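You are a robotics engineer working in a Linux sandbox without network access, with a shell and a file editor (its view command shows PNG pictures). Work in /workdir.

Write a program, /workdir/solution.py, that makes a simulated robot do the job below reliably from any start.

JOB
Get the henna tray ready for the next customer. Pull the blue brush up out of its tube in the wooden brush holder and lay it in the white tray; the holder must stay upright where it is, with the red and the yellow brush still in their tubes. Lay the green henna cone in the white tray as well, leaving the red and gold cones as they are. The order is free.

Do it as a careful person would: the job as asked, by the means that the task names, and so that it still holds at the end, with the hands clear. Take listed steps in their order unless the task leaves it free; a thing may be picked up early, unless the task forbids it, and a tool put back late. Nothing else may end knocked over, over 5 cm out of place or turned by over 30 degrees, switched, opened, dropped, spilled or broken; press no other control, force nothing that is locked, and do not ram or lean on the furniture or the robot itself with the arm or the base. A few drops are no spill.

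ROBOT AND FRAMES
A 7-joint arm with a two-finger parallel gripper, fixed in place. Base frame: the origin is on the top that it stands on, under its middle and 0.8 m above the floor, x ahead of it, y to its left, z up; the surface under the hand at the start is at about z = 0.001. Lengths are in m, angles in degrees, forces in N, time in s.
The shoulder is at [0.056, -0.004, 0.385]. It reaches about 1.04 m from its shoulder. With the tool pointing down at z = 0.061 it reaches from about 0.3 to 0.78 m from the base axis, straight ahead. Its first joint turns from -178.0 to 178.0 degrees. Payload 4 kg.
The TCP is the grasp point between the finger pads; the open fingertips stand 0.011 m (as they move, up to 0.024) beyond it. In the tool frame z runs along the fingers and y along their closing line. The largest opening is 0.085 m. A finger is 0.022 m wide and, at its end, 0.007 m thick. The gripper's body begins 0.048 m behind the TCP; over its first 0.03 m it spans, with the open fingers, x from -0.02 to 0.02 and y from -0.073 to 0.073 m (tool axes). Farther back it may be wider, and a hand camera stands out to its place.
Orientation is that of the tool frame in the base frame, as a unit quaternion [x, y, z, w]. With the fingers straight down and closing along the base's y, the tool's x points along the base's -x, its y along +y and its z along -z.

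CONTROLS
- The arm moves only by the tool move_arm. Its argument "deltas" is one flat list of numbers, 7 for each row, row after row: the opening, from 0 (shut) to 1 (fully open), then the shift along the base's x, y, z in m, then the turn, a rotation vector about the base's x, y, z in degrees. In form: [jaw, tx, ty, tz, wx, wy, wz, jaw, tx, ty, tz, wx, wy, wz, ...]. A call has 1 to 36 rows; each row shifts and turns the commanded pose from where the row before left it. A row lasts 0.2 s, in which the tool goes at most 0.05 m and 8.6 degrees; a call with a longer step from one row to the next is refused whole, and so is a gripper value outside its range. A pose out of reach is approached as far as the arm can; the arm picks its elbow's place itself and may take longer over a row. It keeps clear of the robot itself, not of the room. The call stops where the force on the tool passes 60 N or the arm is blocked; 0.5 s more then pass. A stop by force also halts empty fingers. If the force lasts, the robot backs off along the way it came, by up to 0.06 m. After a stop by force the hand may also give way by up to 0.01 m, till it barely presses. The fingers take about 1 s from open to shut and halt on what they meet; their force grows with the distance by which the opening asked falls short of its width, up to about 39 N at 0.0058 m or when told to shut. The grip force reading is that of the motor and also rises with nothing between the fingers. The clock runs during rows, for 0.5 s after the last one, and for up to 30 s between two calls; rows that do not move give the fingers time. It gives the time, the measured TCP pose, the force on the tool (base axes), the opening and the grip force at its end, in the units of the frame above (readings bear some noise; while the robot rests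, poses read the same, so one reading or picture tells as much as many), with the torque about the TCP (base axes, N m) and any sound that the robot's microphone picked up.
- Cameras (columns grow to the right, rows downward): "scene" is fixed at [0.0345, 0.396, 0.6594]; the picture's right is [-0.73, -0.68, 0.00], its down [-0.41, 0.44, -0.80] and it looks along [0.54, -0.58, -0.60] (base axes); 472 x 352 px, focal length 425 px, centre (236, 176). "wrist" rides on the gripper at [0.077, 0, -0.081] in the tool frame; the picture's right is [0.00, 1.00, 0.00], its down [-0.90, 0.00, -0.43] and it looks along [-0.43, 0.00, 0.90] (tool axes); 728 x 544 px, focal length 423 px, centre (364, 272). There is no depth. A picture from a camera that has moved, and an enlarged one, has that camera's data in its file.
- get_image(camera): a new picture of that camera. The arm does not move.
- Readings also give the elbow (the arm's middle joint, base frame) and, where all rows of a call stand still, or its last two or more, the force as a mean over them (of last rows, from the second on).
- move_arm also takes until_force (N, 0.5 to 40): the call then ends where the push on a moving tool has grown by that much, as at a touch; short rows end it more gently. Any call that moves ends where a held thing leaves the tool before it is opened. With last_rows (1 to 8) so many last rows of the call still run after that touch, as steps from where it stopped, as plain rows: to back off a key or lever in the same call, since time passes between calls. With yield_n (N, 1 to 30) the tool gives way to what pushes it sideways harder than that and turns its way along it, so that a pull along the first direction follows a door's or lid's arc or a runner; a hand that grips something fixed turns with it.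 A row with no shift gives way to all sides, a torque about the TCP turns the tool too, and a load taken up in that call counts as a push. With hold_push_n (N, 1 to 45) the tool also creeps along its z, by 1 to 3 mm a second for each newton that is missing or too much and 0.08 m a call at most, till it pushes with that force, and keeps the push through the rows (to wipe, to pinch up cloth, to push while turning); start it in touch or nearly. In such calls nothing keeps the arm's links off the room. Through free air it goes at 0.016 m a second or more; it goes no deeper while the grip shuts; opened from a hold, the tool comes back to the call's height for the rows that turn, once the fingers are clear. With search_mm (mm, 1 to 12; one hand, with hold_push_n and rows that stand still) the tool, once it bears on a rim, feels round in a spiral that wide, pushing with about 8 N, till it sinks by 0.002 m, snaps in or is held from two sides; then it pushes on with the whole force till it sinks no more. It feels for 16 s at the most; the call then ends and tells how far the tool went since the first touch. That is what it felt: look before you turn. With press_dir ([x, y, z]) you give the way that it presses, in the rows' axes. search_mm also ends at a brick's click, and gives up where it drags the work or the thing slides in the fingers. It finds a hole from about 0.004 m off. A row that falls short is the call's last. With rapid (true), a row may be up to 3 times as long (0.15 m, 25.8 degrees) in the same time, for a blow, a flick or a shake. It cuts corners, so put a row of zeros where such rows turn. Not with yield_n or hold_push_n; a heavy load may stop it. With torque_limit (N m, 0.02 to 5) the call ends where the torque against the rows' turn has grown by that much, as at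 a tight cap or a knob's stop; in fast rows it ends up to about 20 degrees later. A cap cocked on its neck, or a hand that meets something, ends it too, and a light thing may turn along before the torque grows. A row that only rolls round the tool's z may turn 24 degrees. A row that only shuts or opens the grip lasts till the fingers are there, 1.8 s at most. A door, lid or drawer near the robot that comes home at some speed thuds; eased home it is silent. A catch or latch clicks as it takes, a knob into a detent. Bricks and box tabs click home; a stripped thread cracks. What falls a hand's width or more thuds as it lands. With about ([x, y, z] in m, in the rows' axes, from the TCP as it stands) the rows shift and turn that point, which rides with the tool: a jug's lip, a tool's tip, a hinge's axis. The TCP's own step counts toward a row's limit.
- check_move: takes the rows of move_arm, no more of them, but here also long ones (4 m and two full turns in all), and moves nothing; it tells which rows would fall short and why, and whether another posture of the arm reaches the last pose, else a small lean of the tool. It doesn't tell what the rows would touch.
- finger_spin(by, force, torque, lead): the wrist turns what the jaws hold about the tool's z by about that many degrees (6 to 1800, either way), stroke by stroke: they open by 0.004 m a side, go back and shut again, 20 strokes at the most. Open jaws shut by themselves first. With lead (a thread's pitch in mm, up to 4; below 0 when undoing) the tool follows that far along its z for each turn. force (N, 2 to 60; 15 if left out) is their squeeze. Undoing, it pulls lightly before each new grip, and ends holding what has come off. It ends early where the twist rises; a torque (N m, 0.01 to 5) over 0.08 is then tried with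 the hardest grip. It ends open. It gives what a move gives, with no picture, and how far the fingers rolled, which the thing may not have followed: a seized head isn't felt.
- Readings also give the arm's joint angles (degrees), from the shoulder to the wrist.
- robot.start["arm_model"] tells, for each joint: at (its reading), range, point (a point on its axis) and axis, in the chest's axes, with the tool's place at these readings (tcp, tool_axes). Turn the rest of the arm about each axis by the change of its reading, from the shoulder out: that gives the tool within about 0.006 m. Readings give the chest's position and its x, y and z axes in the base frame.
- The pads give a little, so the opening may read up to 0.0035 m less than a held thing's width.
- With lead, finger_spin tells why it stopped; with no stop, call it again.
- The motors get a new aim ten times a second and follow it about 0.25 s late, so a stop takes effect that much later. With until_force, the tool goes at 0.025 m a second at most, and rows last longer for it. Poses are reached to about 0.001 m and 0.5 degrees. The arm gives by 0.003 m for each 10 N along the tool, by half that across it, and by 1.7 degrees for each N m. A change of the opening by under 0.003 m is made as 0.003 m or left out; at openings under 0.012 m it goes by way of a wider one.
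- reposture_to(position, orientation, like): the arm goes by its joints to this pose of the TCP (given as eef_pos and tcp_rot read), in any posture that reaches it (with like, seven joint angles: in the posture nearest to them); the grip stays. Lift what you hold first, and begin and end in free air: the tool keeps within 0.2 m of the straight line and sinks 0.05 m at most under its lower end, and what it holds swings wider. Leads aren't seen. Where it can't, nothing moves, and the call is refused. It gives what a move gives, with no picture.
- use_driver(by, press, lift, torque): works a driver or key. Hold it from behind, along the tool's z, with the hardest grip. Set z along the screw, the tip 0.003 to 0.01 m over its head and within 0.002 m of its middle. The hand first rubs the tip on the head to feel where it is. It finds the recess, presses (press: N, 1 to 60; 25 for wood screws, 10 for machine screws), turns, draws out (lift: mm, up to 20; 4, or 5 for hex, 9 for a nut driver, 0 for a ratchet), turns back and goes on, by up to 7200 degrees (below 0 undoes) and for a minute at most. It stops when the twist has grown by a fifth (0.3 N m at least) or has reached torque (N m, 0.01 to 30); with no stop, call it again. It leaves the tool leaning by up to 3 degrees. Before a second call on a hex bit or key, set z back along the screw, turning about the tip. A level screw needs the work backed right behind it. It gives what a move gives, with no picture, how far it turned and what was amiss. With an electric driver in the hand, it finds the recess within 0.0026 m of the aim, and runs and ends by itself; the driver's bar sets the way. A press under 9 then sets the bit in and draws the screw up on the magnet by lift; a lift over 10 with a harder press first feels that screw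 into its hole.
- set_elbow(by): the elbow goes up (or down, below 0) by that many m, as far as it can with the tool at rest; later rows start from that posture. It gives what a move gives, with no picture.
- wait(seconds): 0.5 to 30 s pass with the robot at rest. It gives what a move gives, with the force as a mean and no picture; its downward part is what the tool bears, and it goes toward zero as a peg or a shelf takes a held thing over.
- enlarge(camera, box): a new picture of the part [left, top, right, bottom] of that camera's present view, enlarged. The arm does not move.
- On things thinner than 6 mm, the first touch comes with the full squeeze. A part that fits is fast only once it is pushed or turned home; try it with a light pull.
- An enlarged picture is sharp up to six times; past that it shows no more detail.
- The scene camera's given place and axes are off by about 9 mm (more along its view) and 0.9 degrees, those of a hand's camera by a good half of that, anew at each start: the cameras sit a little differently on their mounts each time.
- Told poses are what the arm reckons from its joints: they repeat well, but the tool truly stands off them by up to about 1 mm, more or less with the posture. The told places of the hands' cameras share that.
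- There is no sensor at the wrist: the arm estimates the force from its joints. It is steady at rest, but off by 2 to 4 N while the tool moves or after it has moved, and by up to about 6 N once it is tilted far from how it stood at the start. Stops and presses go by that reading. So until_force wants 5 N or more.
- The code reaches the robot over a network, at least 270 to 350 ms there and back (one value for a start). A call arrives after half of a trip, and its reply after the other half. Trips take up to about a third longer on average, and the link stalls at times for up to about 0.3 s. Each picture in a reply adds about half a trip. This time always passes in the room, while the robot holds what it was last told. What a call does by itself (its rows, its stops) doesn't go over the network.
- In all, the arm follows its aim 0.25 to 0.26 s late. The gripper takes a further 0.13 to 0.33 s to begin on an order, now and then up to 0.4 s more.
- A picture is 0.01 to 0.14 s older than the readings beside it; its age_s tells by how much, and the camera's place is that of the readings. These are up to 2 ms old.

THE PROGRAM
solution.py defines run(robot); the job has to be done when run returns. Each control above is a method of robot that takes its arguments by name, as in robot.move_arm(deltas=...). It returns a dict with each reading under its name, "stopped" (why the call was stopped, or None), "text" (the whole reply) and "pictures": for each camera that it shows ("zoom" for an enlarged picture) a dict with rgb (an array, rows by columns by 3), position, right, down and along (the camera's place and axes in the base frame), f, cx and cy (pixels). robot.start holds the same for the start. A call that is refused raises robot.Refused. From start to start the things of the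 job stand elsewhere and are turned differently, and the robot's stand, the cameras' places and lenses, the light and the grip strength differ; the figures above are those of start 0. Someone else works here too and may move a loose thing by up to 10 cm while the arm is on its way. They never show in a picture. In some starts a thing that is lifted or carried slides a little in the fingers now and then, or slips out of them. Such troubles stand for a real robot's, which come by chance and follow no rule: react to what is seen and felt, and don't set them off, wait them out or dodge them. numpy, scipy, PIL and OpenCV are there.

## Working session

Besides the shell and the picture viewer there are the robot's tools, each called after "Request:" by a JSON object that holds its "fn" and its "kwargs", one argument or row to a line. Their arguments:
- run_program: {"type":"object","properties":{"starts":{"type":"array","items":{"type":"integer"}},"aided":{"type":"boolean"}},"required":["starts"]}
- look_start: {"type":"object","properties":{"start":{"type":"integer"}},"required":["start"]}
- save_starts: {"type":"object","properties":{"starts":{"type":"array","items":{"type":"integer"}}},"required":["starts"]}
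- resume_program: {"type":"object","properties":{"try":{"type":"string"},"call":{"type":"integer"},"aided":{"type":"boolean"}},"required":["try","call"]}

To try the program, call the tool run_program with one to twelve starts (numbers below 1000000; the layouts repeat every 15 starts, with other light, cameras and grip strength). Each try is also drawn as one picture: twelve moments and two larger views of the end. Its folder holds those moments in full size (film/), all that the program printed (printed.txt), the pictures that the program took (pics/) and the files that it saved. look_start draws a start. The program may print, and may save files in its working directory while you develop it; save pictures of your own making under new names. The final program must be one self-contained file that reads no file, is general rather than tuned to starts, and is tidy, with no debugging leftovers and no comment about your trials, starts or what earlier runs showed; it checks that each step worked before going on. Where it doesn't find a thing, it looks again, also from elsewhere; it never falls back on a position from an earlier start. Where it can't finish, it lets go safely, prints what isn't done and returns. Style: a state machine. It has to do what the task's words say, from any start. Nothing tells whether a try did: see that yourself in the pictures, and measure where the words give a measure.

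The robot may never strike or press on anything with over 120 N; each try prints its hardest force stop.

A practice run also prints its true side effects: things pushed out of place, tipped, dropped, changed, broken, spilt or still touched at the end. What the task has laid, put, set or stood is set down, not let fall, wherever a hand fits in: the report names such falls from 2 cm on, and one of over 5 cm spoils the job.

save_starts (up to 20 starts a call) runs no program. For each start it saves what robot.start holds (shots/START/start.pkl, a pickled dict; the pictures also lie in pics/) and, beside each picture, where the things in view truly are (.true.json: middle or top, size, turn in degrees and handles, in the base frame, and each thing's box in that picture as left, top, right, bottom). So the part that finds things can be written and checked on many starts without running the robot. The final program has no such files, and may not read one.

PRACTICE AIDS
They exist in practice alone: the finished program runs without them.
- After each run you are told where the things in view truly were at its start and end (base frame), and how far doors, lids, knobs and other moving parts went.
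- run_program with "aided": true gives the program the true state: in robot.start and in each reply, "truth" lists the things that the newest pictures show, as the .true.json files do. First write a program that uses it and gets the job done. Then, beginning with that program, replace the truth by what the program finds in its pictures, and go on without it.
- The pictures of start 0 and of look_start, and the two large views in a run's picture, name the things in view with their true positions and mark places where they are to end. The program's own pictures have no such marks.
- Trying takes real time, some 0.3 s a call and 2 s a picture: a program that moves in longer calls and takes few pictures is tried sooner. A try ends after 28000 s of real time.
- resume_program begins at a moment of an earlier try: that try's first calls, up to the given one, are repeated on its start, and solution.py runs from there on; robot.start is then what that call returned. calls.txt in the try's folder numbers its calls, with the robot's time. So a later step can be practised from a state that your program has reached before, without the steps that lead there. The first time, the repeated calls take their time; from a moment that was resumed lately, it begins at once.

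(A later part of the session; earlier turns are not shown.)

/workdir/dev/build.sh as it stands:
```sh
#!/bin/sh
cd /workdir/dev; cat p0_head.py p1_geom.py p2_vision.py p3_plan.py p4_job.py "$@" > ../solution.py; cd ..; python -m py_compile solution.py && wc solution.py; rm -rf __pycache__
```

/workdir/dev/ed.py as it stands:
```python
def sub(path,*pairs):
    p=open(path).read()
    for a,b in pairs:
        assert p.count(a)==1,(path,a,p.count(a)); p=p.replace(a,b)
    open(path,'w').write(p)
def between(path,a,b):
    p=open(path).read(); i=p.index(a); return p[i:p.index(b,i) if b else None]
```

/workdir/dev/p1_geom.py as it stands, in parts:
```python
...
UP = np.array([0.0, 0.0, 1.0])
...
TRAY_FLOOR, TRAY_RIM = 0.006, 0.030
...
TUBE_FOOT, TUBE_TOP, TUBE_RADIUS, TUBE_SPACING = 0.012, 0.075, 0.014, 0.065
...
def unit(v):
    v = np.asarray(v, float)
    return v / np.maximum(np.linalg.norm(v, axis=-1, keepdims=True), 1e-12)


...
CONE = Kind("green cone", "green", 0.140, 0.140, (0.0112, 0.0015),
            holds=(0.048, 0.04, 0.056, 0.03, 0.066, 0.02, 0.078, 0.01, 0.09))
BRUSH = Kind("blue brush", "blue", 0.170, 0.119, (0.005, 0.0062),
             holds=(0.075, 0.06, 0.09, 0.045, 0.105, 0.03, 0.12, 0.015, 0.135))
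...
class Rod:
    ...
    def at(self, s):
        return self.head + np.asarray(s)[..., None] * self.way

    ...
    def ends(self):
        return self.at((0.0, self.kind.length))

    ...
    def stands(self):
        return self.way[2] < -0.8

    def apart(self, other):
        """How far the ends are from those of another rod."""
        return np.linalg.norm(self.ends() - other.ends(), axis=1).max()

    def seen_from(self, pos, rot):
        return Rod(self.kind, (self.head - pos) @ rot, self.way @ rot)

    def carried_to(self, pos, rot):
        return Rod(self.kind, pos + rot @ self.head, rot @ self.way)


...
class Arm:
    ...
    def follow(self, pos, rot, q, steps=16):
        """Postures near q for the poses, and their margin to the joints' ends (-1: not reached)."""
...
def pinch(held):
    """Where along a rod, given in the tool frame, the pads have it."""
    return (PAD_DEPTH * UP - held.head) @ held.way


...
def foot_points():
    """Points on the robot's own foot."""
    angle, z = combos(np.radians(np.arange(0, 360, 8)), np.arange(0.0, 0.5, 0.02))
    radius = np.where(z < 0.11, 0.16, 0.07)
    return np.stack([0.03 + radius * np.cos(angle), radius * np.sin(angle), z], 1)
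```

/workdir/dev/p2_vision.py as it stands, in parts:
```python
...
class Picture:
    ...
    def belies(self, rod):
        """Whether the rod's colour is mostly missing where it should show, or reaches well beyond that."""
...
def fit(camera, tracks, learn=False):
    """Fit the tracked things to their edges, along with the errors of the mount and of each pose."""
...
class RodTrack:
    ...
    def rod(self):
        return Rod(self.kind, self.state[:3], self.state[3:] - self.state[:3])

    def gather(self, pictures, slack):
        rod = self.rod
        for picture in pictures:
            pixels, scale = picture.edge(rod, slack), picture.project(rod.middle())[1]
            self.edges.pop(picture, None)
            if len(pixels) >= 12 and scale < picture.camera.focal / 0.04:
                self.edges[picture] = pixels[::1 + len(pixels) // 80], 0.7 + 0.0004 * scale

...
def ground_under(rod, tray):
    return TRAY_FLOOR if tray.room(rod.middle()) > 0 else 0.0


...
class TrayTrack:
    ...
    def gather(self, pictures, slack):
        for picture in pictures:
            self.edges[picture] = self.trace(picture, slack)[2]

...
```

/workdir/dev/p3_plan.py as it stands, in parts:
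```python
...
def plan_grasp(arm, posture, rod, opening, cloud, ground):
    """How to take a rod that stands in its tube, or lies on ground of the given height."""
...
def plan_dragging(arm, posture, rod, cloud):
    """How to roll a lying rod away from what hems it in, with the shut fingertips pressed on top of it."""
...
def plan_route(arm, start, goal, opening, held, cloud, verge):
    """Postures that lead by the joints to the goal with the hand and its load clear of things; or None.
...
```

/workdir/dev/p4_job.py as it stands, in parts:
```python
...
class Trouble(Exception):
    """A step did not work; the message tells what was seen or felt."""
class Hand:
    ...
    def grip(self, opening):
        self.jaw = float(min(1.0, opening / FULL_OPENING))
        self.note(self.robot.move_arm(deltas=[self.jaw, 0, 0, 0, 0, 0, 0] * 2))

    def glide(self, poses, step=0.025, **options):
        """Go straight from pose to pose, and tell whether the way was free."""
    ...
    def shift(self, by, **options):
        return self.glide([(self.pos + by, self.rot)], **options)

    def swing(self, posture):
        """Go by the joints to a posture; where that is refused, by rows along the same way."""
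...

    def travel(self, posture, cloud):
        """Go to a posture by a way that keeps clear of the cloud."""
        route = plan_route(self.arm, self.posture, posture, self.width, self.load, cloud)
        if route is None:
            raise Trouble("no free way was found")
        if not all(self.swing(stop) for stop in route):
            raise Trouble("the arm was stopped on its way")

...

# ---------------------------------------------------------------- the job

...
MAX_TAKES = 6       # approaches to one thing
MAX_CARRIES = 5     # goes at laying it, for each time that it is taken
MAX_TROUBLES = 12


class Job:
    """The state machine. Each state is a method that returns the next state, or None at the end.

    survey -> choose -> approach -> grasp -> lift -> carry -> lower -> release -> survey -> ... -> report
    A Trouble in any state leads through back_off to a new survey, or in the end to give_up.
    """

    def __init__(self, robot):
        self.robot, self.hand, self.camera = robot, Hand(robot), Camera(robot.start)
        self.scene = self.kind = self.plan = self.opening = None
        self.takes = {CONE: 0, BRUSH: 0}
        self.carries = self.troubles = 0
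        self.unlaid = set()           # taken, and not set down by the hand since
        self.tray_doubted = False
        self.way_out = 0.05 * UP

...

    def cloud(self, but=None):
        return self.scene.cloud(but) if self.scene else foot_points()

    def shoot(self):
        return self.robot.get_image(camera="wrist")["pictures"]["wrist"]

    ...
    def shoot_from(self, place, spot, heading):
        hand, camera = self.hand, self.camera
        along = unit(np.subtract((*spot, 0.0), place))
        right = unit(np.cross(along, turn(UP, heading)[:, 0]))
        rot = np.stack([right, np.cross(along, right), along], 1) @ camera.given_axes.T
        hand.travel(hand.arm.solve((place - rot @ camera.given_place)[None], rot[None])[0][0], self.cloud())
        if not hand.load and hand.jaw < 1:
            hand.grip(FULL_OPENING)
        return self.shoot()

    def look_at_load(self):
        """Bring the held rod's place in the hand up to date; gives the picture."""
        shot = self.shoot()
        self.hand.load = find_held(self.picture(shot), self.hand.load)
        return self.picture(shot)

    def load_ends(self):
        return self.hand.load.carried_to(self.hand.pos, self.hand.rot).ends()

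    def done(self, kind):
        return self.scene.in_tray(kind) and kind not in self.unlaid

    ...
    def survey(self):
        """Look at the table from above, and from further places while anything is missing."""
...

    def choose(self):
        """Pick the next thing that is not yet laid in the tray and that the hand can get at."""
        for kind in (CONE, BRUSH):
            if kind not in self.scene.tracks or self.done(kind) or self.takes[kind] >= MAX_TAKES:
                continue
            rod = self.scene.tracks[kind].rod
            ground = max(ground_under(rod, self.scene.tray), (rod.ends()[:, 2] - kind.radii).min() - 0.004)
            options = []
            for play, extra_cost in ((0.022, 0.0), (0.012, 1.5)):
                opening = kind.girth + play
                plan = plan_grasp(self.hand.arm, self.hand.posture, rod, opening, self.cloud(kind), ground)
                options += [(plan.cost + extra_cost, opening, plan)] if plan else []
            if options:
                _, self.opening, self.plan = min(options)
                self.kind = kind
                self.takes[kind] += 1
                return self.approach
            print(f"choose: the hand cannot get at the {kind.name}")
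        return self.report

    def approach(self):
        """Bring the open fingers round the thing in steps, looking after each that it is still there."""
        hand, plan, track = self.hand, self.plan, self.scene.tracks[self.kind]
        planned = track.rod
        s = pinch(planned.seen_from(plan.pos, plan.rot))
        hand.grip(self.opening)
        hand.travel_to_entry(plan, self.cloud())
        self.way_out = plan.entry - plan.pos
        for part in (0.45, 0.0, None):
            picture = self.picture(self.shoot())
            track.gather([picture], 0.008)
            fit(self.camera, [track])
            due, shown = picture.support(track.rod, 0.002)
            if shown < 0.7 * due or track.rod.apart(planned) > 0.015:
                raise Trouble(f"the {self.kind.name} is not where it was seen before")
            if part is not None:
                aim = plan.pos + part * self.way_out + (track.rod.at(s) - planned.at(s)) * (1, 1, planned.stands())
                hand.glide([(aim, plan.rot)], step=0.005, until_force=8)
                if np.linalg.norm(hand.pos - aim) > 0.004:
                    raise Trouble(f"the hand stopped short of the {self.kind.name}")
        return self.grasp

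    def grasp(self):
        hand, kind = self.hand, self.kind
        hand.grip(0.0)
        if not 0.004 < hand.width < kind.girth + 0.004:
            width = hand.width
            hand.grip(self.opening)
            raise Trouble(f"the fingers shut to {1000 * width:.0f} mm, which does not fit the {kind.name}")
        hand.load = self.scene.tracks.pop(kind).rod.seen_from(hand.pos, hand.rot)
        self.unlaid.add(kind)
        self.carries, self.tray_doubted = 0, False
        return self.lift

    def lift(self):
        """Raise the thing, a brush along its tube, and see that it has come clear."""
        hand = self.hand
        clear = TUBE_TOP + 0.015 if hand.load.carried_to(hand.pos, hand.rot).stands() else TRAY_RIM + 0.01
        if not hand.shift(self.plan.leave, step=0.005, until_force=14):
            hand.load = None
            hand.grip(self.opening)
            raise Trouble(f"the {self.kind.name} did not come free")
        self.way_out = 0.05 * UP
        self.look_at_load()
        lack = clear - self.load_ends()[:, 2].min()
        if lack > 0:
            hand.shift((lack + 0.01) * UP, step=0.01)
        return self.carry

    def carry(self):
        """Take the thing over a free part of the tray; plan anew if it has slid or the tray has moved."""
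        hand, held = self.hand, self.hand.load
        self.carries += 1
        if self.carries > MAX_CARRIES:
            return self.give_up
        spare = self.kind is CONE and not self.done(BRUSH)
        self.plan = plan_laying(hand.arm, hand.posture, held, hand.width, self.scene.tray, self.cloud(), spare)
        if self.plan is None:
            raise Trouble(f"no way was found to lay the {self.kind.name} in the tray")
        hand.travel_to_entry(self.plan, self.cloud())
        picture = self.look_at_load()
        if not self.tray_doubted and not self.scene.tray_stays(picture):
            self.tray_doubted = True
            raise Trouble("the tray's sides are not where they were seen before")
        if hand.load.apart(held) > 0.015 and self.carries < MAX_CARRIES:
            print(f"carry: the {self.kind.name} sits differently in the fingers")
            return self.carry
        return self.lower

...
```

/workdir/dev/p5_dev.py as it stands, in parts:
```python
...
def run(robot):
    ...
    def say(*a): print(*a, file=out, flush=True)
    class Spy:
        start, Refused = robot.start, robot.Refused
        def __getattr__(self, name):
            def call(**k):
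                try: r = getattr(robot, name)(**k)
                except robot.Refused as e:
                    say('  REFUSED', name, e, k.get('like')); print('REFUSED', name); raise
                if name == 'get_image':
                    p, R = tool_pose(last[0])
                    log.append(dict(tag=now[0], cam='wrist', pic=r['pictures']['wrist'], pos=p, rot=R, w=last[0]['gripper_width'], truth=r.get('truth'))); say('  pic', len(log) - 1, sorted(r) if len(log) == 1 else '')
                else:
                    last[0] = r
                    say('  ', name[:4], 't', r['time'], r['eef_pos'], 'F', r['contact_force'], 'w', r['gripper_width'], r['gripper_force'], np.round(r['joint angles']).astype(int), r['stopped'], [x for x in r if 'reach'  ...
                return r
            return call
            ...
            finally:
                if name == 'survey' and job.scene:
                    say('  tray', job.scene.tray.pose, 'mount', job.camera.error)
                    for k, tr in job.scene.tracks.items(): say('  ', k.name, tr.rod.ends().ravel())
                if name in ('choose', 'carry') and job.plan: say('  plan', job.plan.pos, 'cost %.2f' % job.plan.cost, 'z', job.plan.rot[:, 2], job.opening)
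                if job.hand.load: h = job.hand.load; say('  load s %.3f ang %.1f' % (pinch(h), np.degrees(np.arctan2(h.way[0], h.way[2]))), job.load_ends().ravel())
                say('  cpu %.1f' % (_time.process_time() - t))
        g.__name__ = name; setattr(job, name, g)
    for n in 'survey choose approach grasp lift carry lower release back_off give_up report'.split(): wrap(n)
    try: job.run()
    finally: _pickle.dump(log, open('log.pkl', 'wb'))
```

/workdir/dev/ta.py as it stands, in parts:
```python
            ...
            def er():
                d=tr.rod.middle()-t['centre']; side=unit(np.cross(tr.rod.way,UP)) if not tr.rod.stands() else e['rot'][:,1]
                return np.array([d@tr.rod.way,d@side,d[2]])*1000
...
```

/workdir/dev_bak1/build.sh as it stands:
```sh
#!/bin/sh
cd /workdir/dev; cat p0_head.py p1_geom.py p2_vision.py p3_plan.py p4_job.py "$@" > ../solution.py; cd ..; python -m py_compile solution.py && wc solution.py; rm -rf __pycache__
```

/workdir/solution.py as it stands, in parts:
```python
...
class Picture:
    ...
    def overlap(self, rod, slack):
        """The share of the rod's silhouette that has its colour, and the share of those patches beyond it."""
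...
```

```bash
cd /workdir; cat dev/x_drag.py; cat dev/ta.py; ls runs; cat dev/sheet.py; cat runs/010_start1/dev.txt | cut -c1-200 | tail -80
```

```text
def plan_dragging(arm, posture, rod, cloud):
    kind, boxes = rod.kind, hand_boxes(0.0)
    s, heading, yaw, lean, toward = combos((0.02, 0.045), np.arange(0, 360, 30), np.arange(0, 360, 30), (0, 10, 20), np.arange(0, 360, 45))
    s, heading, yaw, lean, toward = (a[(lean > 0) | (toward == 0)] for a in (s, heading, yaw, lean, toward))
    rot = turn(turn(UP, toward)[:, :, 0], lean) @ turn(UP, yaw) @ np.diag((-1.0, 1.0, -1.0))
    pos = rod.at(s) + kind.radius(s)[:, None] * UP - fingertip(0.0) * rot[:, :, 2]
    leave = 0.03 * turn(UP, heading)[:, :, 0]
    cloud = cloud[np.linalg.norm(cloud - rod.middle(), axis=1) < 0.4]
    tree = cKDTree(cloud * (1, 1, 0))
    gaps = [tree.query((rod.beads()[0] + part * leave[:, None]) * (1, 1, 0))[0].min(1) for part in (0, 0.3, 1)]
    cost = 6 * shortfall(gaps[2], 0.05) + (lean / 10) ** 2 + s * 20
    cost[gaps[1] < gaps[0] - 0.001] = np.inf
    def crowding(picks):
        gap = np.min([hand_clearance(pos[picks] + shift, rot[picks], boxes, cloud) for shift in (0.0, 0.04 * UP, 0.08 * UP, leave[picks])], 0)
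        return np.where(gap > 0.002, 4 * shortfall(gap, 0.015), np.inf)
    return best_plan(arm, posture, pos, rot, pos + 0.08 * UP, leave, cost, crowding)

def run(robot):
    hand=Hand(robot)
    def cone():
        r=robot.get_image(camera='wrist'); print([(t['centre'],t['yaw'],t['tilt']) for t in r['truth'] if t['name'] in('henna cone',) and t['centre'][0]<0.6],hand.pos.round(4))
    rod=Rod(CONE,(0.4944,0.1141,0.0102),np.array([0.4008,0.2176,0.0015])-(0.4944,0.1141,0.0102))
    way=unit((-.086,-.086,-.99)); B=[Rod(BRUSH,np.array(c)-0.085*way,way) for c in ([0.46,0.234,0.097],[0.414,0.28,0.097],[0.506,0.188,0.097])]
    cloud=np.vstack([holder_points(B)]+[b.skin() for b in B])
    hand.grip(0.0); hand.shift((0,0,0.1))
    plan=plan_dragging(hand.arm,hand.posture,rod,cloud); print(plan.cost,plan.pos,plan.rot.round(2).T.tolist(),plan.leave)
    hand.travel_to_entry(plan,cloud); cone()
    hand.glide([(plan.pos+0.01*UP,plan.rot)],step=0.01)
    print(hand.glide([(plan.pos-0.008*UP,plan.rot)],step=0.002,until_force=6)); cone()
    r=robot.move_arm(deltas=[0]*7*5,hold_push_n=7,press_dir=[0,0,-1]); hand.note(r); print(r['contact_force'],r['stopped']); cone()
    for i in range(4):
        r=robot.move_arm(deltas=[0,*(plan.leave/20),0,0,0]*5,hold_push_n=7,press_dir=[0,0,-1]); hand.note(r); print(r['contact_force'],r['stopped']); cone()
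    hand.shift(0.08*UP); cone()
exec(open('dev/tv.py').read().split("if __name__")[0])
from multiprocessing import Pool
def one(f):
    out=[f]; log=pickle.load(open(f,'rb')); cam=cam_of(log); sc=None; i=0
    while i<len(log):
        e=log[i]
        if e['tag']=='survey':
            S=[]
            while i<len(log) and log[i]['tag']=='survey': S.append(log[i]); i+=1
            if i>=len(log) or log[i]['tag']!='approach': continue
            if sc is None: cam.balance([e['pic'] for e in S]); fit(cam,[FingerTrack(cam,[e['pic'] for e in S])],True)
            P=[Picture(cam,e['pic'],0.085) for e in S]; sc=Scene(cam,P,find_tray(cam,P),(CONE,BRUSH,*OTHER_BRUSHES),sc is None); continue
        if e['tag']=='approach':
            k=CONE if e['w']>0.04 else BRUSH; tr=sc.tracks[k]; p=Picture(cam,e['pic'],e['w'])
            ts=[t for t in e['truth'] if t['name']==('henna cone' if k is CONE else 'blue dye brush')]
            t=min(ts,key=lambda t:np.linalg.norm(t['centre']-tr.rod.middle()))
            def er():
                d=tr.rod.middle()-t['centre']; side=unit(np.cross(tr.rod.way,UP)) if not tr.rod.stands() else e['rot'][:,1]
                return np.array([d@tr.rod.way,d@side,d[2]])*1000
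            e0=er(); ov=p.overlap(tr.rod,0.005); tr.gather([p],0.008); fit(cam,[tr]); su=p.support(tr.rod,0.002)
            out.append('  %2d %-5s fill %.2f beyond %.2f | support %.2f | %s -> %s  after %.2f %.2f'%(i,k.colour,*ov,su[1]/su[0],e0,er(),*p.overlap(tr.rod,0.003)))
        i+=1
    return '\n'.join(out)
with Pool(4) as pool:
    for o in pool.map(one,sys.argv[1:]): print(o)
002_start9
003_start9
004_start9
005_start9
006_start0
006_start1
006_start10
006_start11
006_start12
006_start2
006_start3
006_start4
006_start5
006_start6
006_start7
006_start8
007_start2
008_start11
008_start2
009_start15
009_start19
010_start0
010_start1
010_start11
010_start2
010_start5
010_start7
011_start1
012_start1
import pickle,sys,numpy as np,cv2
log=pickle.load(open(sys.argv[1]+'/log.pkl','rb'))
pat=sys.argv[2:] 
ims=[]
for e in log:
    if pat and not any(p in e['tag'] for p in pat): continue
    im=cv2.resize(e['pic']['rgb'][:,:,::-1],(400,300),interpolation=cv2.INTER_AREA)
    cv2.putText(im,e['tag'],(4,16),0,0.55,(0,255,255),2); ims.append(im)
while len(ims)%4: ims.append(0*ims[0])
cv2.imwrite('dev/sheet.png',np.vstack([np.hstack(ims[i:i+4]) for i in range(0,len(ims),4)]))
STATE carry
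   repo t 263.8 [0.4739, 0.2426, 0.4741] F [0.0, 0.6, -1.9] w 0.0099 43.3 [ 16  39  -8  44 -14 116 -67] None []
   repo t 267.8 [0.7407, -0.0087, 0.2164] F [-0.5, -1.4, -1.3] w 0.0 34.3 [ 20  56  15  63  26  57 -91] the held thing left the tool; the commanded pose is now the measured one []
  TROUBLE the blue brush slipped out of the fingers
  plan [ 0.743  -0.0098  0.0338] cost 1.59 z [ 0.2542 -0.5217 -0.8144] 0.0344
  cpu 0.6
STATE back_off
   move t 269.6 [0.7407, -0.008, 0.2667] F [-1.9, -1.8, -1.8] w 0.0 34.4 [ 20  53  14  60  25  62 -87] None []
  cpu 0.0
STATE survey
   repo t 276.4 [0.5677, -0.1943, 0.4662] F [-0.5, -1.4, -0.6] w 0.0 34.6 [-39  20 -16  76  -7  66  26] None []
   move t 278.8 [0.5678, -0.1944, 0.466] F [-0.5, -1.4, -0.7] w 0.0848 0.1 [-39  20 -16  76  -7  66  26] None []
  pic 36 
   repo t 281.3 [0.5156, 0.0134, 0.48] F [-1.2, -0.8, -0.1] w 0.0848 0.0 [-21  12 -19  82  -8  75  40] None []
  pic 37 
   repo t 284.3 [0.4513, 0.2106, 0.4634] F [-0.3, -1.6, 0.4] w 0.0848 0.1 [ 12  10 -17  87   0  71  27] None []
  pic 38 
  tray [  0.7742  -0.125  116.8934] mount [ 0.0007  0.0028  0.0056  0.0024 -0.0086 -0.002 ]
   green cone [0.4944 0.1141 0.012  0.4008 0.2176 0.0013]
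   blue brush [ 0.7419 -0.009   0.0113  0.8187 -0.1606  0.0124]
   red brush [0.427  0.279  0.1781 0.3939 0.3048 0.0133]
   yellow brush [0.5142 0.1962 0.1779 0.4993 0.1791 0.0094]
  cpu 6.1
STATE choose
  plan [ 0.769  -0.0625  0.032 ] cost 1.44 z [ 0. -0. -1.] 0.0344
  cpu 0.6
STATE approach
   move t 293.5 [0.4513, 0.2106, 0.4634] F [-0.5, -1.4, 0.0] w 0.0349 0.0 [ 12  10 -17  87   0  71  28] None []
   repo t 298.7 [0.7688, -0.0626, 0.182] F [-0.3, 0.1, -0.3] w 0.0349 0.1 [ -3  71  10  24 -10  85 -56] None []
   move t 300.5 [0.7689, -0.0626, 0.1218] F [-1.9, 0.2, 0.8] w 0.0349 0.1 [ -3  74  10  28 -10  78 -55] None []
  pic 39 
   move t 304.3 [0.7712, -0.0621, 0.0731] F [0.0, -0.9, -0.2] w 0.0349 0.0 [ -3  78  10  29 -10  73 -55] None []
  pic 40 
   move t 307.6 [0.7696, -0.0623, 0.0314] F [-1.1, -0.1, 0.5] w 0.0349 0.1 [ -3  81  10  29 -10  70 -55] None []
  pic 41 
  cpu 0.9
STATE grasp
   move t 310.4 [0.7698, -0.0622, 0.0314] F [-0.1, -0.2, 0.0] w 0.0112 43.0 [ -3  82  10  28 -10  71 -55] None []
  load s 0.060 ang 90.6 [ 0.7436 -0.0086  0.0106  0.8197 -0.1606  0.0126]
  cpu 0.0
STATE lift
   move t 313.8 [0.7703, -0.0627, 0.0918] F [-2.1, 0.6, 0.3] w 0.0112 42.4 [ -3  77  10  28 -10  76 -55] None []
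  pic 42 
  load s 0.062 ang 90.6 [ 0.7432 -0.0074  0.0709  0.8193 -0.1594  0.0732]
  cpu 0.3
STATE carry
   repo t 317.2 [0.7163, -0.0789, 0.172] F [0.2, -1.3, 0.4] w 0.0112 42.9 [ -3  61  10  50  -9  70 -36] None []
   move t 319.0 [0.7165, -0.0784, 0.111] F [-1.2, 1.1, 0.5] w 0.0112 43.0 [ -3  65  10  52 -10  64 -36] None []
  pic 43 
  plan [ 0.7164 -0.0788  0.0317] cost 0.13 z [-0.0023  0.0025 -1.    ] 0.0344
  load s 0.062 ang 90.6 [ 0.6758 -0.0319  0.0905  0.7893 -0.1585  0.0917]
  cpu 0.9
STATE lower
   move t 324.9 [0.7161, -0.0796, 0.0317] F [-1.2, -1.6, 1.0] w 0.0112 42.9 [ -4  72   9  51 -10  58 -36] None []
  pic 44 
  load s 0.062 ang 90.6 [ 0.6753 -0.0332  0.0114  0.7887 -0.1598  0.012 ]
  cpu 0.3
STATE release
   move t 327.3 [0.7162, -0.0795, 0.0322] F [-1.0, -1.7, 1.2] w 0.0256 0.1 [ -4  72   9  51 -10  58 -36] None []
   move t 329.3 [0.7162, -0.0799, 0.1033] F [-1.2, 0.1, -0.8] w 0.0256 0.0 [ -3  66  10  52 -10  64 -36] None []
  cpu 0.0
STATE survey
   repo t 333.5 [0.5678, -0.1941, 0.4655] F [0.6, 0.2, -1.0] w 0.0256 0.1 [-39  19 -16  77  -7  66  26] None []
   move t 335.9 [0.568, -0.1942, 0.4654] F [1.1, 0.5, -1.1] w 0.0853 0.1 [-39  19 -16  77  -7  66  26] None []
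  pic 45 
   repo t 338.1 [0.5153, 0.0134, 0.4799] F [-1.1, -1.2, -0.4] w 0.0853 0.0 [-22  12 -19  82  -8  75  39] None []
  pic 46 
   repo t 341.2 [0.451, 0.2109, 0.4634] F [-0.3, 0.4, -1.0] w 0.0853 0.1 [ 11  10 -18  88   0  71  27] None []
  pic 47 
  tray [  0.774   -0.1249 116.8465] mount [ 0.0007  0.0028  0.0056  0.0024 -0.0086 -0.002 ]
   green cone [0.4939 0.1144 0.0121 0.4004 0.218  0.0013]
   blue brush [ 0.6729 -0.0375  0.0114  0.7866 -0.1639  0.0125]
   red brush [0.4268 0.2789 0.1776 0.3933 0.3052 0.013 ]
   yellow brush [0.5142 0.1962 0.1779 0.4988 0.1801 0.0093]
  cpu 5.6
STATE choose
  plan [ 0.7164 -0.0788  0.0317] cost 0.13 z [-0.0023  0.0025 -1.    ] 0.0344
  cpu 0.0
STATE report
  cpu 0.0
```

```bash
cd /workdir; cat > /tmp/e1.py <<'EOF'
exec(open('dev/ed.py').read())
P='dev/p4_job.py'
sub(P,
(between(P,'    def travel(self, posture, cloud):','# ---------------------------------------------------------------- the job'),
'''    def travel(self, posture, scene):
        """Go to a posture by a way that keeps clear of what the scene shows."""
        cloud, verge = (scene.cloud(), scene.verge) if scene else (foot_points(), np.zeros((0, 3)))
        route = plan_route(self.arm, self.posture, posture, self.width, self.load, cloud, verge)
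        if route is None:
            raise Trouble("no free way was found")
        if not all(self.swing(stop) for stop in route):
            raise Trouble("the arm was stopped on its way")

    def travel_to_entry(self, plan, scene):
        """Go to a plan's entry; an empty hand makes the last part along the plan's own direction."""
        before = plan.entry + 0.06 * unit(plan.entry - plan.pos)
        posture, margin = self.arm.follow(before[None], plan.rot[None], plan.posture[None])
        self.travel(posture[0] if margin[0] > 2 and not self.load else plan.posture, scene)
        if not self.glide([(plan.entry, plan.rot)], step=0.015):
            raise Trouble("the arm was stopped on its way")


'''),
('''MAX_CARRIES = 5 ''','''MAX_DRAGS = 2       # goes at rolling it clear
MAX_CARRIES = 5 '''),
('''    A Trouble in any state leads''','''    A thing that the fingers cannot get round goes choose -> drag -> survey first, and a brush that has
    slid to its very end goes lift -> put_back -> survey.
    A Trouble in any state leads'''),
('''        self.takes = {CONE: 0, BRUSH: 0}
''','''        self.takes, self.drags = {CONE: 0, BRUSH: 0}, {CONE: 0, BRUSH: 0}
'''),
('''        self.tray_doubted = False
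        self.way_out''','''        self.doubted = None           # the rod that a close look last failed to bear out
        self.tray_doubted = False
        self.way_out'''),
('''    def cloud(self, but=None):
        return self.scene.cloud(but) if self.scene else foot_points()

''',''),
("rot[None])[0][0], self.cloud())","rot[None])[0][0], self.scene)"),
(between(P,'    def choose(self):','    def grasp(self):'),
'''    def choose(self):
        """Pick the next thing that is not yet laid in the tray and that the hand can get at."""
        hand, scene = self.hand, self.scene
        for kind in (CONE, BRUSH):
            if kind not in scene.tracks or self.done(kind) or self.takes[kind] >= MAX_TAKES:
                continue
            self.kind, rod, cloud = kind, scene.tracks[kind].rod, scene.cloud(but=kind)
            ground = max(ground_under(rod, scene.tray), (rod.ends()[:, 2] - kind.radii).min() - 0.004)
            cost, self.plan = np.inf, None
            for opening, extra_cost in ((kind.girth + 0.022, 0.0), (kind.girth + 0.012, 1.5)):
                plan = plan_grasp(hand.arm, hand.posture, rod, opening, cloud, ground)
                if plan and plan.cost + extra_cost < cost:
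                    cost, self.plan, self.opening = plan.cost + extra_cost, plan, opening
            if cost > AWKWARD and not rod.stands() and self.drags[kind] < MAX_DRAGS:
                plan = plan_dragging(hand.arm, hand.posture, rod, cloud)
                if plan:
                    self.plan = plan
                    self.drags[kind] += 1
                    return self.drag
            if self.plan:
                self.takes[kind] += 1
                return self.approach
            print(f"choose: the hand cannot get at the {kind.name}")
        return self.report

    def drag(self):
        """Press the shut fingertips lightly on the thing and roll it away from what hems it in."""
        hand, plan = self.hand, self.plan
        hand.grip(0.0)
        hand.travel_to_entry(plan, self.scene)
        hand.glide([(plan.pos + 0.012 * UP, plan.rot)], step=0.005, until_force=8)
        hand.glide([(plan.pos - 0.008 * UP, plan.rot)], step=0.002, until_force=6)
        if abs(hand.pos[2] - plan.pos[2]) > 0.007:
            raise Trouble(f"the fingertips did not come to rest on the {self.kind.name}")
        hand.shift(plan.leave, step=0.0012, hold_push_n=7, press_dir=[0, 0, -1])
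        hand.shift(plan.entry - plan.pos, step=0.012)
        return self.survey

    def approach(self):
        """Bring the open fingers round the thing in steps, looking after each that it is still there."""
        hand, plan, track = self.hand, self.plan, self.scene.tracks[self.kind]
        planned = track.rod
        s = pinch(planned.seen_from(plan.pos, plan.rot))
        confirmed = self.doubted and self.doubted.apart(planned) < 0.008
        hand.grip(self.opening)
        hand.travel_to_entry(plan, self.scene)
        self.way_out = plan.entry - plan.pos
        for part in (0.45, 0.0, None):
            picture, state = self.picture(self.shoot()), track.state
            track.gather([picture], 0.008)
            fit(self.camera, [track])
            if picture.belies(track.rod) or track.rod.apart(planned) > 0.015:
                if not confirmed:
                    self.doubted = planned
                    raise Trouble(f"the {self.kind.name} does not show where it was seen before")
                track.edges.pop(picture, None)
                track.state = state
            if part is not None:
                aim = plan.pos + part * self.way_out + (track.rod.at(s) - planned.at(s)) * (1, 1, planned.stands())
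                hand.glide([(aim, plan.rot)], step=0.005, until_force=8)
                if np.linalg.norm(hand.pos - aim) > 0.004:
                    raise Trouble(f"the hand stopped short of the {self.kind.name}")
        return self.grasp

'''),
('''        hand, kind = self.hand, self.kind
        hand.grip(0.0)
''','''        hand, kind, self.doubted = self.hand, self.kind, None
        hand.grip(0.0)
'''),
(between(P,'    def lift(self):','    def carry(self):'),
'''    def lift(self):
        """Raise the thing, a brush along its tube, and see that it has come clear."""
        hand = self.hand
        stood = hand.load.carried_to(hand.pos, hand.rot).stands()
        if not hand.shift(self.plan.leave, step=0.005, until_force=14):
            hand.load = None
            hand.grip(self.opening)
            raise Trouble(f"the {self.kind.name} did not come free")
        self.look_at_load()
        low = self.load_ends()[:, 2].min()
        if stood and low < TUBE_TOP - 0.005 and pinch(hand.load) < 0.02:
            return self.put_back
        self.way_out = 0.05 * UP
        lack = (TUBE_TOP + 0.015 if stood else TRAY_RIM + 0.01) - low
        if lack > 0:
            hand.shift((lack + 0.01) * UP, step=0.01)
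        return self.carry

    def put_back(self):
        """Let a brush down in the tube that it has not yet left, to take it anew."""
        hand = self.hand
        print(f"put_back: the {self.kind.name} has slid to its end")
        sink = self.load_ends()[:, 2].min() - TUBE_FOOT
        hand.shift(-self.plan.leave * sink / self.plan.leave[2], step=0.005, until_force=6)
        hand.load = None
        hand.grip(self.opening)
        return self.back_off

'''),
("self.scene.tray, self.cloud(), spare)","self.scene.tray, self.scene.cloud(), spare)"),
("hand.travel_to_entry(self.plan, self.cloud())","hand.travel_to_entry(self.plan, self.scene)"),
('''MAX_TROUBLES = 12
''','''MAX_TROUBLES = 12
AWKWARD = 10.0      # the cost from which a grasp is too cramped to be tried at once
'''),
)
sub('dev/p5_dev.py',("'survey choose approach grasp lift carry","'survey choose drag approach grasp lift put_back carry"))
EOF
python /tmp/e1.py && dev/build.sh p5_dev.py; grep -n "" runs/010_start1/calls.txt | sed -n 1,30p | cut -c1-160
```

```text
 1446  8631 71140 solution.py
1:1 0.9 s move_arm
2:2 10.4 s reposture_to
3:3 10.7 s get_image
4:4 13.5 s reposture_to
5:5 13.8 s get_image
6:6 17.2 s reposture_to
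7:7 17.5 s get_image
8:8 27.4 s move_arm
9:9 31.9 s reposture_to
10:10 33.5 s move_arm
11:11 33.9 s get_image
12:12 37.1 s move_arm
13:13 37.5 s get_image
14:14 40.5 s move_arm
15:15 45.0 s reposture_to
16:16 46.8 s move_arm
17:17 47.1 s get_image
18:18 49.8 s reposture_to
19:19 50.0 s get_image
20:20 52.2 s reposture_to
21:21 52.5 s get_image
22:22 62.9 s move_arm
23:23 65.8 s reposture_to
24:24 67.6 s move_arm
25:25 67.9 s get_image
26:26 70.9 s move_arm
27:27 74.1 s reposture_to
28:28 75.9 s move_arm
29:29 76.2 s get_image
30:30 78.9 s reposture_to
```

```bash
cd /workdir; python - <<'EOF'
exec(open('dev/ed.py').read())
sub('dev/ta.py',("e0=er(); ov=p.overlap(tr.rod,0.005); tr.gather","e0=er(); tr.gather"),
("out.append('  %2d %-5s fill %.2f beyond %.2f | support %.2f | %s -> %s  after %.2f %.2f'%(i,k.colour,*ov,su[1]/su[0],e0,er(),*p.overlap(tr.rod,0.003)))","out.append('  %2d %-5s belies %d | support %.2f | %s -> %s'%(i,k.colour,p.belies(tr.rod),su[1]/su[0],e0,er()))"),("Pool(4)","Pool(2)"))
EOF
head -20 dev/tv.py; time python dev/ta.py runs/009*/log.pkl runs/010*/log.pkl
```

```text
import pickle,glob,time,sys
for f in ('p1_geom','p2_vision','p3_plan','truthworld'): exec(open(f'dev/{f}.py').read())
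np.set_printoptions(precision=1,suppress=True,linewidth=170)
def cam_of(log):
    e=[x for x in log if x['cam']=='wrist'][0]
    return Camera({'pictures':{'wrist':e['pic']},'eef_pos':e['pos'],'tcp_rot':Rotation.from_matrix(e['rot']).as_quat()})
def merged(es):
    allt={}
    for e in es:
        for n in {t['name'] for t in e['truth']}:
            new=[t for t in e['truth'] if t['name']==n]
            allt[n]=new
    return truth_world(sum(allt.values(),[]))
def err(a,b):
    d=(a.ends()-b.ends()); side=unit(np.cross(b.way,UP)); up=np.cross(side,b.way)
    return np.array([d[0]@b.way,d[0]@side,d[1]@side,d[0]@up,d[1]@up])*1000
EXP={}
if __name__=='__main__':
  for f in sorted(glob.glob('runs/006*/log.pkl'))+['runs/003_start9/log.pkl']:
    log=pickle.load(open(f,'rb')); S=[e for e in log if e['tag']=='survey']
runs/009_start15/log.pkl
   3 green belies 0 | support 0.96 | [-0.2 -1.2 -2.8] -> [-0.6 -0.6 -3.5]
   4 green belies 0 | support 0.79 | [-0.6 -0.6 -3.5] -> [-0.3 -0.6 -3.4]
   5 green belies 0 | support 0.74 | [-0.3 -0.6 -3.4] -> [ 0.8 -0.6 -3.3]
  12 blue  belies 0 | support 1.00 | [ 0.2 -2.2  0.1] -> [ 0.1 -0.6 -0. ]
  13 blue  belies 0 | support 1.00 | [ 0.1 -0.6 -0. ] -> [-0.3 -0.8  0.4]
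  14 blue  belies 0 | support 1.00 | [-0.3 -0.8  0.4] -> [-0.2 -0.6  0.3]
runs/009_start19/log.pkl
   3 green belies 0 | support 1.00 | [ 1.4 -1.  -3. ] -> [ 1.5  0.4 -3. ]
   4 green belies 0 | support 1.00 | [ 1.5  0.4 -3. ] -> [ 1.3  0.4 -3.1]
   5 green belies 0 | support 0.89 | [ 1.3  0.4 -3.1] -> [ 1.   0.3 -3.4]
  12 blue  belies 0 | support 0.95 | [-0.  -2.9  0.5] -> [ 0.7 -0.5 -0.6]
  13 blue  belies 0 | support 1.00 | [ 0.7 -0.5 -0.6] -> [ 1.  -0.2 -1. ]
  14 blue  belies 0 | support 1.00 | [ 1.  -0.2 -1. ] -> [ 1.2  0.  -1.1]
runs/010_start0/log.pkl
   3 green belies 0 | support 0.96 | [-0.9 -0.1 -3.4] -> [-1.2  0.4 -3.9]
   4 green belies 0 | support 0.92 | [-1.2  0.4 -3.9] -> [-0.1  0.6 -4. ]
   5 green belies 0 | support 1.00 | [-0.1  0.6 -4. ] -> [ 0.1  0.6 -4.2]
  12 blue  belies 0 | support 1.00 | [ 1.1  2.1 -0.7] -> [ 1.7  1.3 -1.4]
  13 blue  belies 0 | support 1.00 | [ 1.7  1.3 -1.4] -> [ 1.6  1.1 -1.3]
  14 blue  belies 0 | support 1.00 | [ 1.6  1.2 -1.3] -> [ 1.5  1.1 -1.3]
runs/010_start1/log.pkl
   3 green belies 0 | support 1.00 | [ 0.8 -1.1 -3. ] -> [ 3.3  3.  -3.5]
   4 green belies 1 | support 0.15 | [-45.2 -17.5  -3.5] -> [-44.8 -15.   -3.5]
   8 green belies 0 | support 0.56 | [ 1.3  0.3 -2.8] -> [ 3.9  2.4 -3.5]
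  12 green belies 0 | support 0.90 | [ 1.8  0.3 -2.5] -> [-0.6  1.9 -3.7]
  13 green belies 0 | support 0.62 | [-0.6  1.9 -3.7] -> [ 2.3  3.  -4.2]
  17 green belies 0 | support 0.90 | [ 0.4 -0.4 -3.1] -> [-0.9  1.9 -3.7]
  18 green belies 0 | support 0.62 | [-0.9  1.9 -3.7] -> [ 2.2  3.1 -4.2]
  22 green belies 0 | support 0.60 | [ 1.9  0.3 -2.6] -> [ 2.7  1.8 -3.7]
  26 green belies 0 | support 0.92 | [ 0.6 -0.2 -3.1] -> [-0.   1.7 -3.6]
  27 green belies 0 | support 0.83 | [-0.   1.7 -3.6] -> [-1.4  1.8 -4. ]
  28 green belies 0 | support 0.48 | [-1.4  1.8 -4. ] -> [ 2.3  2.7 -4.9]
  32 blue  belies 0 | support 1.00 | [ 1.2 -0.1 -1.2] -> [ 0.9 -1.4 -1.1]
  33 blue  belies 0 | support 1.00 | [ 0.9 -1.4 -1.1] -> [ 0.7 -1.7 -0.9]
  34 blue  belies 0 | support 1.00 | [ 0.7 -1.7 -0.9] -> [ 0.8 -1.8 -1. ]
  39 blue  belies 0 | support 1.00 | [ 0.8 -0.   0.9] -> [ 1.1 -1.3  0.7]
  40 blue  belies 0 | support 1.00 | [ 1.1 -1.3  0.7] -> [ 1.1 -1.3  0.6]
  41 blue  belies 0 | support 1.00 | [ 1.1 -1.3  0.6] -> [ 1.3 -1.2  0.6]
runs/010_start11/log.pkl
   3 green belies 0 | support 0.90 | [ 0.6  2.1 -2.4] -> [ 1.6  0.5 -2.8]
   4 green belies 0 | support 0.75 | [ 1.6  0.5 -2.8] -> [ 1.9  0.2 -2.7]
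   5 green belies 0 | support 0.62 | [ 1.9  0.2 -2.7] -> [ 2.1  0.1 -2.9]
   9 green belies 0 | support 0.90 | [ 1.8  2.1 -2.4] -> [ 2.   0.5 -2.8]
  10 green belies 0 | support 0.77 | [ 2.   0.5 -2.8] -> [ 2.1  0.3 -2.8]
  11 green belies 0 | support 0.67 | [ 2.1  0.3 -2.8] -> [ 2.3  0.3 -3. ]
  15 green belies 0 | support 0.92 | [ 1.2  2.  -2.6] -> [ 1.9  0.4 -2.9]
  16 green belies 0 | support 0.79 | [ 1.9  0.4 -2.9] -> [ 2.   0.5 -2.8]
  17 green belies 0 | support 0.71 | [ 2.   0.5 -2.8] -> [ 2.2  0.4 -2.9]
  25 blue  belies 0 | support 1.00 | [-1.5 -3.5  2. ] -> [ 0.2 -0.5 -0.2]
  26 blue  belies 0 | support 1.00 | [ 0.2 -0.5 -0.2] -> [ 0.5 -0.4 -0.4]
  27 blue  belies 0 | support 1.00 | [ 0.5 -0.4 -0.4] -> [ 0.7 -0.1 -0.6]
runs/010_start2/log.pkl
   3 green belies 0 | support 0.96 | [-1.  -3.  -2.9] -> [ 0.2 -0.8 -3.4]
   4 green belies 0 | support 0.98 | [ 0.2 -0.8 -3.4] -> [ 0.3 -0.6 -3.5]
   5 green belies 0 | support 0.96 | [ 0.3 -0.6 -3.5] -> [ 0.3 -0.7 -3.5]
  12 blue  belies 0 | support 1.00 | [ 1.5  4.7 -0.8] -> [ 1.1  1.6 -0.8]
  13 blue  belies 0 | support 1.00 | [ 1.1  1.6 -0.8] -> [ 0.9  1.4 -0.7]
  14 blue  belies 0 | support 1.00 | [ 0.9  1.4 -0.7] -> [ 0.9  1.3 -0.8]
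runs/010_start5/log.pkl
   3 green belies 0 | support 0.96 | [-0.1 -0.2 -3.6] -> [-0.7 -0.7 -4.1]
   4 green belies 0 | support 0.96 | [-0.7 -0.7 -4.1] -> [-1.  -0.7 -4.4]
   5 green belies 0 | support 0.95 | [-1.  -0.7 -4.4] -> [-1.1 -0.8 -4.5]
  12 blue  belies 0 | support 0.83 | [ 0.3 -0.4 -0.3] -> [ 1.6  0.4 -1.4]
  13 blue  belies 0 | support 1.00 | [ 1.6  0.4 -1.4] -> [ 1.5  0.4 -1.4]
  14 blue  belies 0 | support nan | [ 1.5  0.4 -1.4] -> [ 1.5  0.4 -1.4]
runs/010_start7/log.pkl
   3 green belies 0 | support 0.96 | [-3.   1.5 -2.6] -> [ 0.2 -0.4 -3.7]
   4 green belies 0 | support 0.96 | [ 0.2 -0.4 -3.7] -> [ 0.5 -0.2 -3.8]
   5 green belies 0 | support 1.00 | [ 0.5 -0.2 -3.8] -> [ 0.4 -0.3 -3.9]
  12 blue  belies 0 | support 0.93 | [ 0.9 -4.3 -0.2] -> [ 2.5 -1.2 -2.3]
  13 blue  belies 0 | support 0.94 | [ 2.5 -1.2 -2.3] -> [ 2.8 -0.8 -2.7]
  14 blue  belies 0 | support 1.00 | [ 2.8 -0.8 -2.7] -> [ 2.8 -0.8 -2.7]/workdir/dev/ta.py:21: RuntimeWarning: invalid value encountered in scalar divide
  out.append('  %2d %-5s belies %d | support %.2f | %s -> %s'%(i,k.colour,p.belies(tr.rod),su[1]/su[0],e0,er()))

real	2m45.241s
user	3m55.834s
sys	0m0.975s
```

Request:
{"fn": "resume_program", "kwargs": {
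  "try": "010_start1",
  "call": 20,
  "aided": true
}}

```text
start 1: the program crashed; ended at 52 s after 0 calls; force stops 0; side effects: none; picture: runs/013_start1/film.png
truly, at the start (base frame, m): blue dye brush middle [0.46, 0.234, 0.097], turned -45.0 degrees; henna cone tray top [0.774, -0.125, 0.006], turned 117.0 degrees; henna cone middle [0.465, 0.115, 0.01], turned -139.0 degrees; red dye brush middle [0.414, 0.28, 0.097], turned -45.0 degrees; yellow dye brush middle [0.506, 0.188, 0.097], turned -45.0 degrees; brush stand middle [0.455, 0.229, 0.037], turned -45.0 degrees; price stand middle [0.462, -0.259, 0.05], turned 135.0 degrees; henna cone tray middle [0.774, -0.125, 0.015], turned 117.0 degrees; henna cone middle [0.822, -0.217, 0.016], turned 116.0 degrees
truly, at the end (base frame, m): blue dye brush middle [0.46, 0.234, 0.097], turned -45.0 degrees; henna cone tray top [0.774, -0.125, 0.006], turned 117.0 degrees; henna cone middle [0.448, 0.165, 0.01], turned -138.0 degrees; red dye brush middle [0.414, 0.28, 0.097], turned -45.0 degrees; yellow dye brush middle [0.506, 0.188, 0.097], turned -45.0 degrees; brush stand middle [0.455, 0.229, 0.037], turned -45.0 degrees
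Traceback (most recent call last):
  File "solution.py", line 1429, in run
    job = Job(Spy())
  File "solution.py", line 1157, in __init__
    self.robot, self.hand, self.camera = robot, Hand(robot), Camera(robot.start)
                                                             ~~~~~~^^^^^^^^^^^^^
  File "solution.py", line 303, in __init__
    shot, (pos, rot) = start["pictures"]["wrist"], tool_pose(start)
                       ~~~~~~~~~~~~~~~~~^^^^^^^^^
KeyError: 'wrist'
```

```bash
cd /workdir; python - <<'EOF'
exec(open('dev/ed.py').read())
sub('dev/p5_dev.py',("    class Spy:\n        start, Refused = robot.start, robot.Refused\n",
"    st = dict(robot.start)\n    if 'wrist' not in st.get('pictures', {}): st['pictures'] = robot.get_image(camera='wrist')['pictures']\n    class Spy:\n        start, Refused = st, robot.Refused\n"))
EOF
dev/build.sh p5_dev.py
```

```text
 1448  8643 71265 solution.py
```

Request:
{"fn": "resume_program", "kwargs": {
  "try": "010_start1",
  "call": 20,
  "aided": true
}}

```text
start 1: the program ran to its end; ended at 828 s after 225 calls; force stops 0; side effects: henna price was pushed out of place; picture: runs/014_start1/film.png
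truly, at the start (base frame, m): blue dye brush middle [0.46, 0.234, 0.097], turned -45.0 degrees; henna cone tray top [0.774, -0.125, 0.006], turned 117.0 degrees; henna cone middle [0.465, 0.115, 0.01], turned -139.0 degrees; red dye brush middle [0.414, 0.28, 0.097], turned -45.0 degrees; yellow dye brush middle [0.506, 0.188, 0.097], turned -45.0 degrees; brush stand middle [0.455, 0.229, 0.037], turned -45.0 degrees; price stand middle [0.462, -0.259, 0.05], turned 135.0 degrees; henna cone tray middle [0.774, -0.125, 0.015], turned 117.0 degrees; henna cone middle [0.822, -0.217, 0.016], turned 116.0 degrees
truly, at the end (base frame, m): blue dye brush middle [0.46, 0.234, 0.097], turned -45.0 degrees; henna cone tray top [0.753, -0.141, 0.006], turned 126.0 degrees; henna cone middle [0.704, -0.123, 0.014], turned 42.0 degrees; red dye brush middle [0.414, 0.28, 0.097], turned -45.0 degrees; yellow dye brush middle [0.506, 0.188, 0.097], turned -45.0 degrees; brush stand middle [0.455, 0.229, 0.037], turned -45.0 degrees
REFUSED reposture_to
REFUSED reposture_to
carry: the tray's sides are not where they were seen before
REFUSED reposture_to
REFUSED reposture_to
REFUSED reposture_to
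carry: the green cone slipped out of the fingers
REFUSED reposture_to
carry: the green cone slipped out of the fingers
REFUSED reposture_to
approach: the hand stopped short of the blue brush
REFUSED reposture_to
approach: the hand stopped short of the blue brush
REFUSED reposture_to
approach: the hand stopped short of the blue brush
REFUSED reposture_to
approach: the hand stopped short of the blue brush
REFUSED reposture_to
approach: the hand stopped short of the blue brush
REFUSED reposture_to
approach: the hand stopped short of the blue brush
Not done: the blue brush was not seen lying in the tray
```

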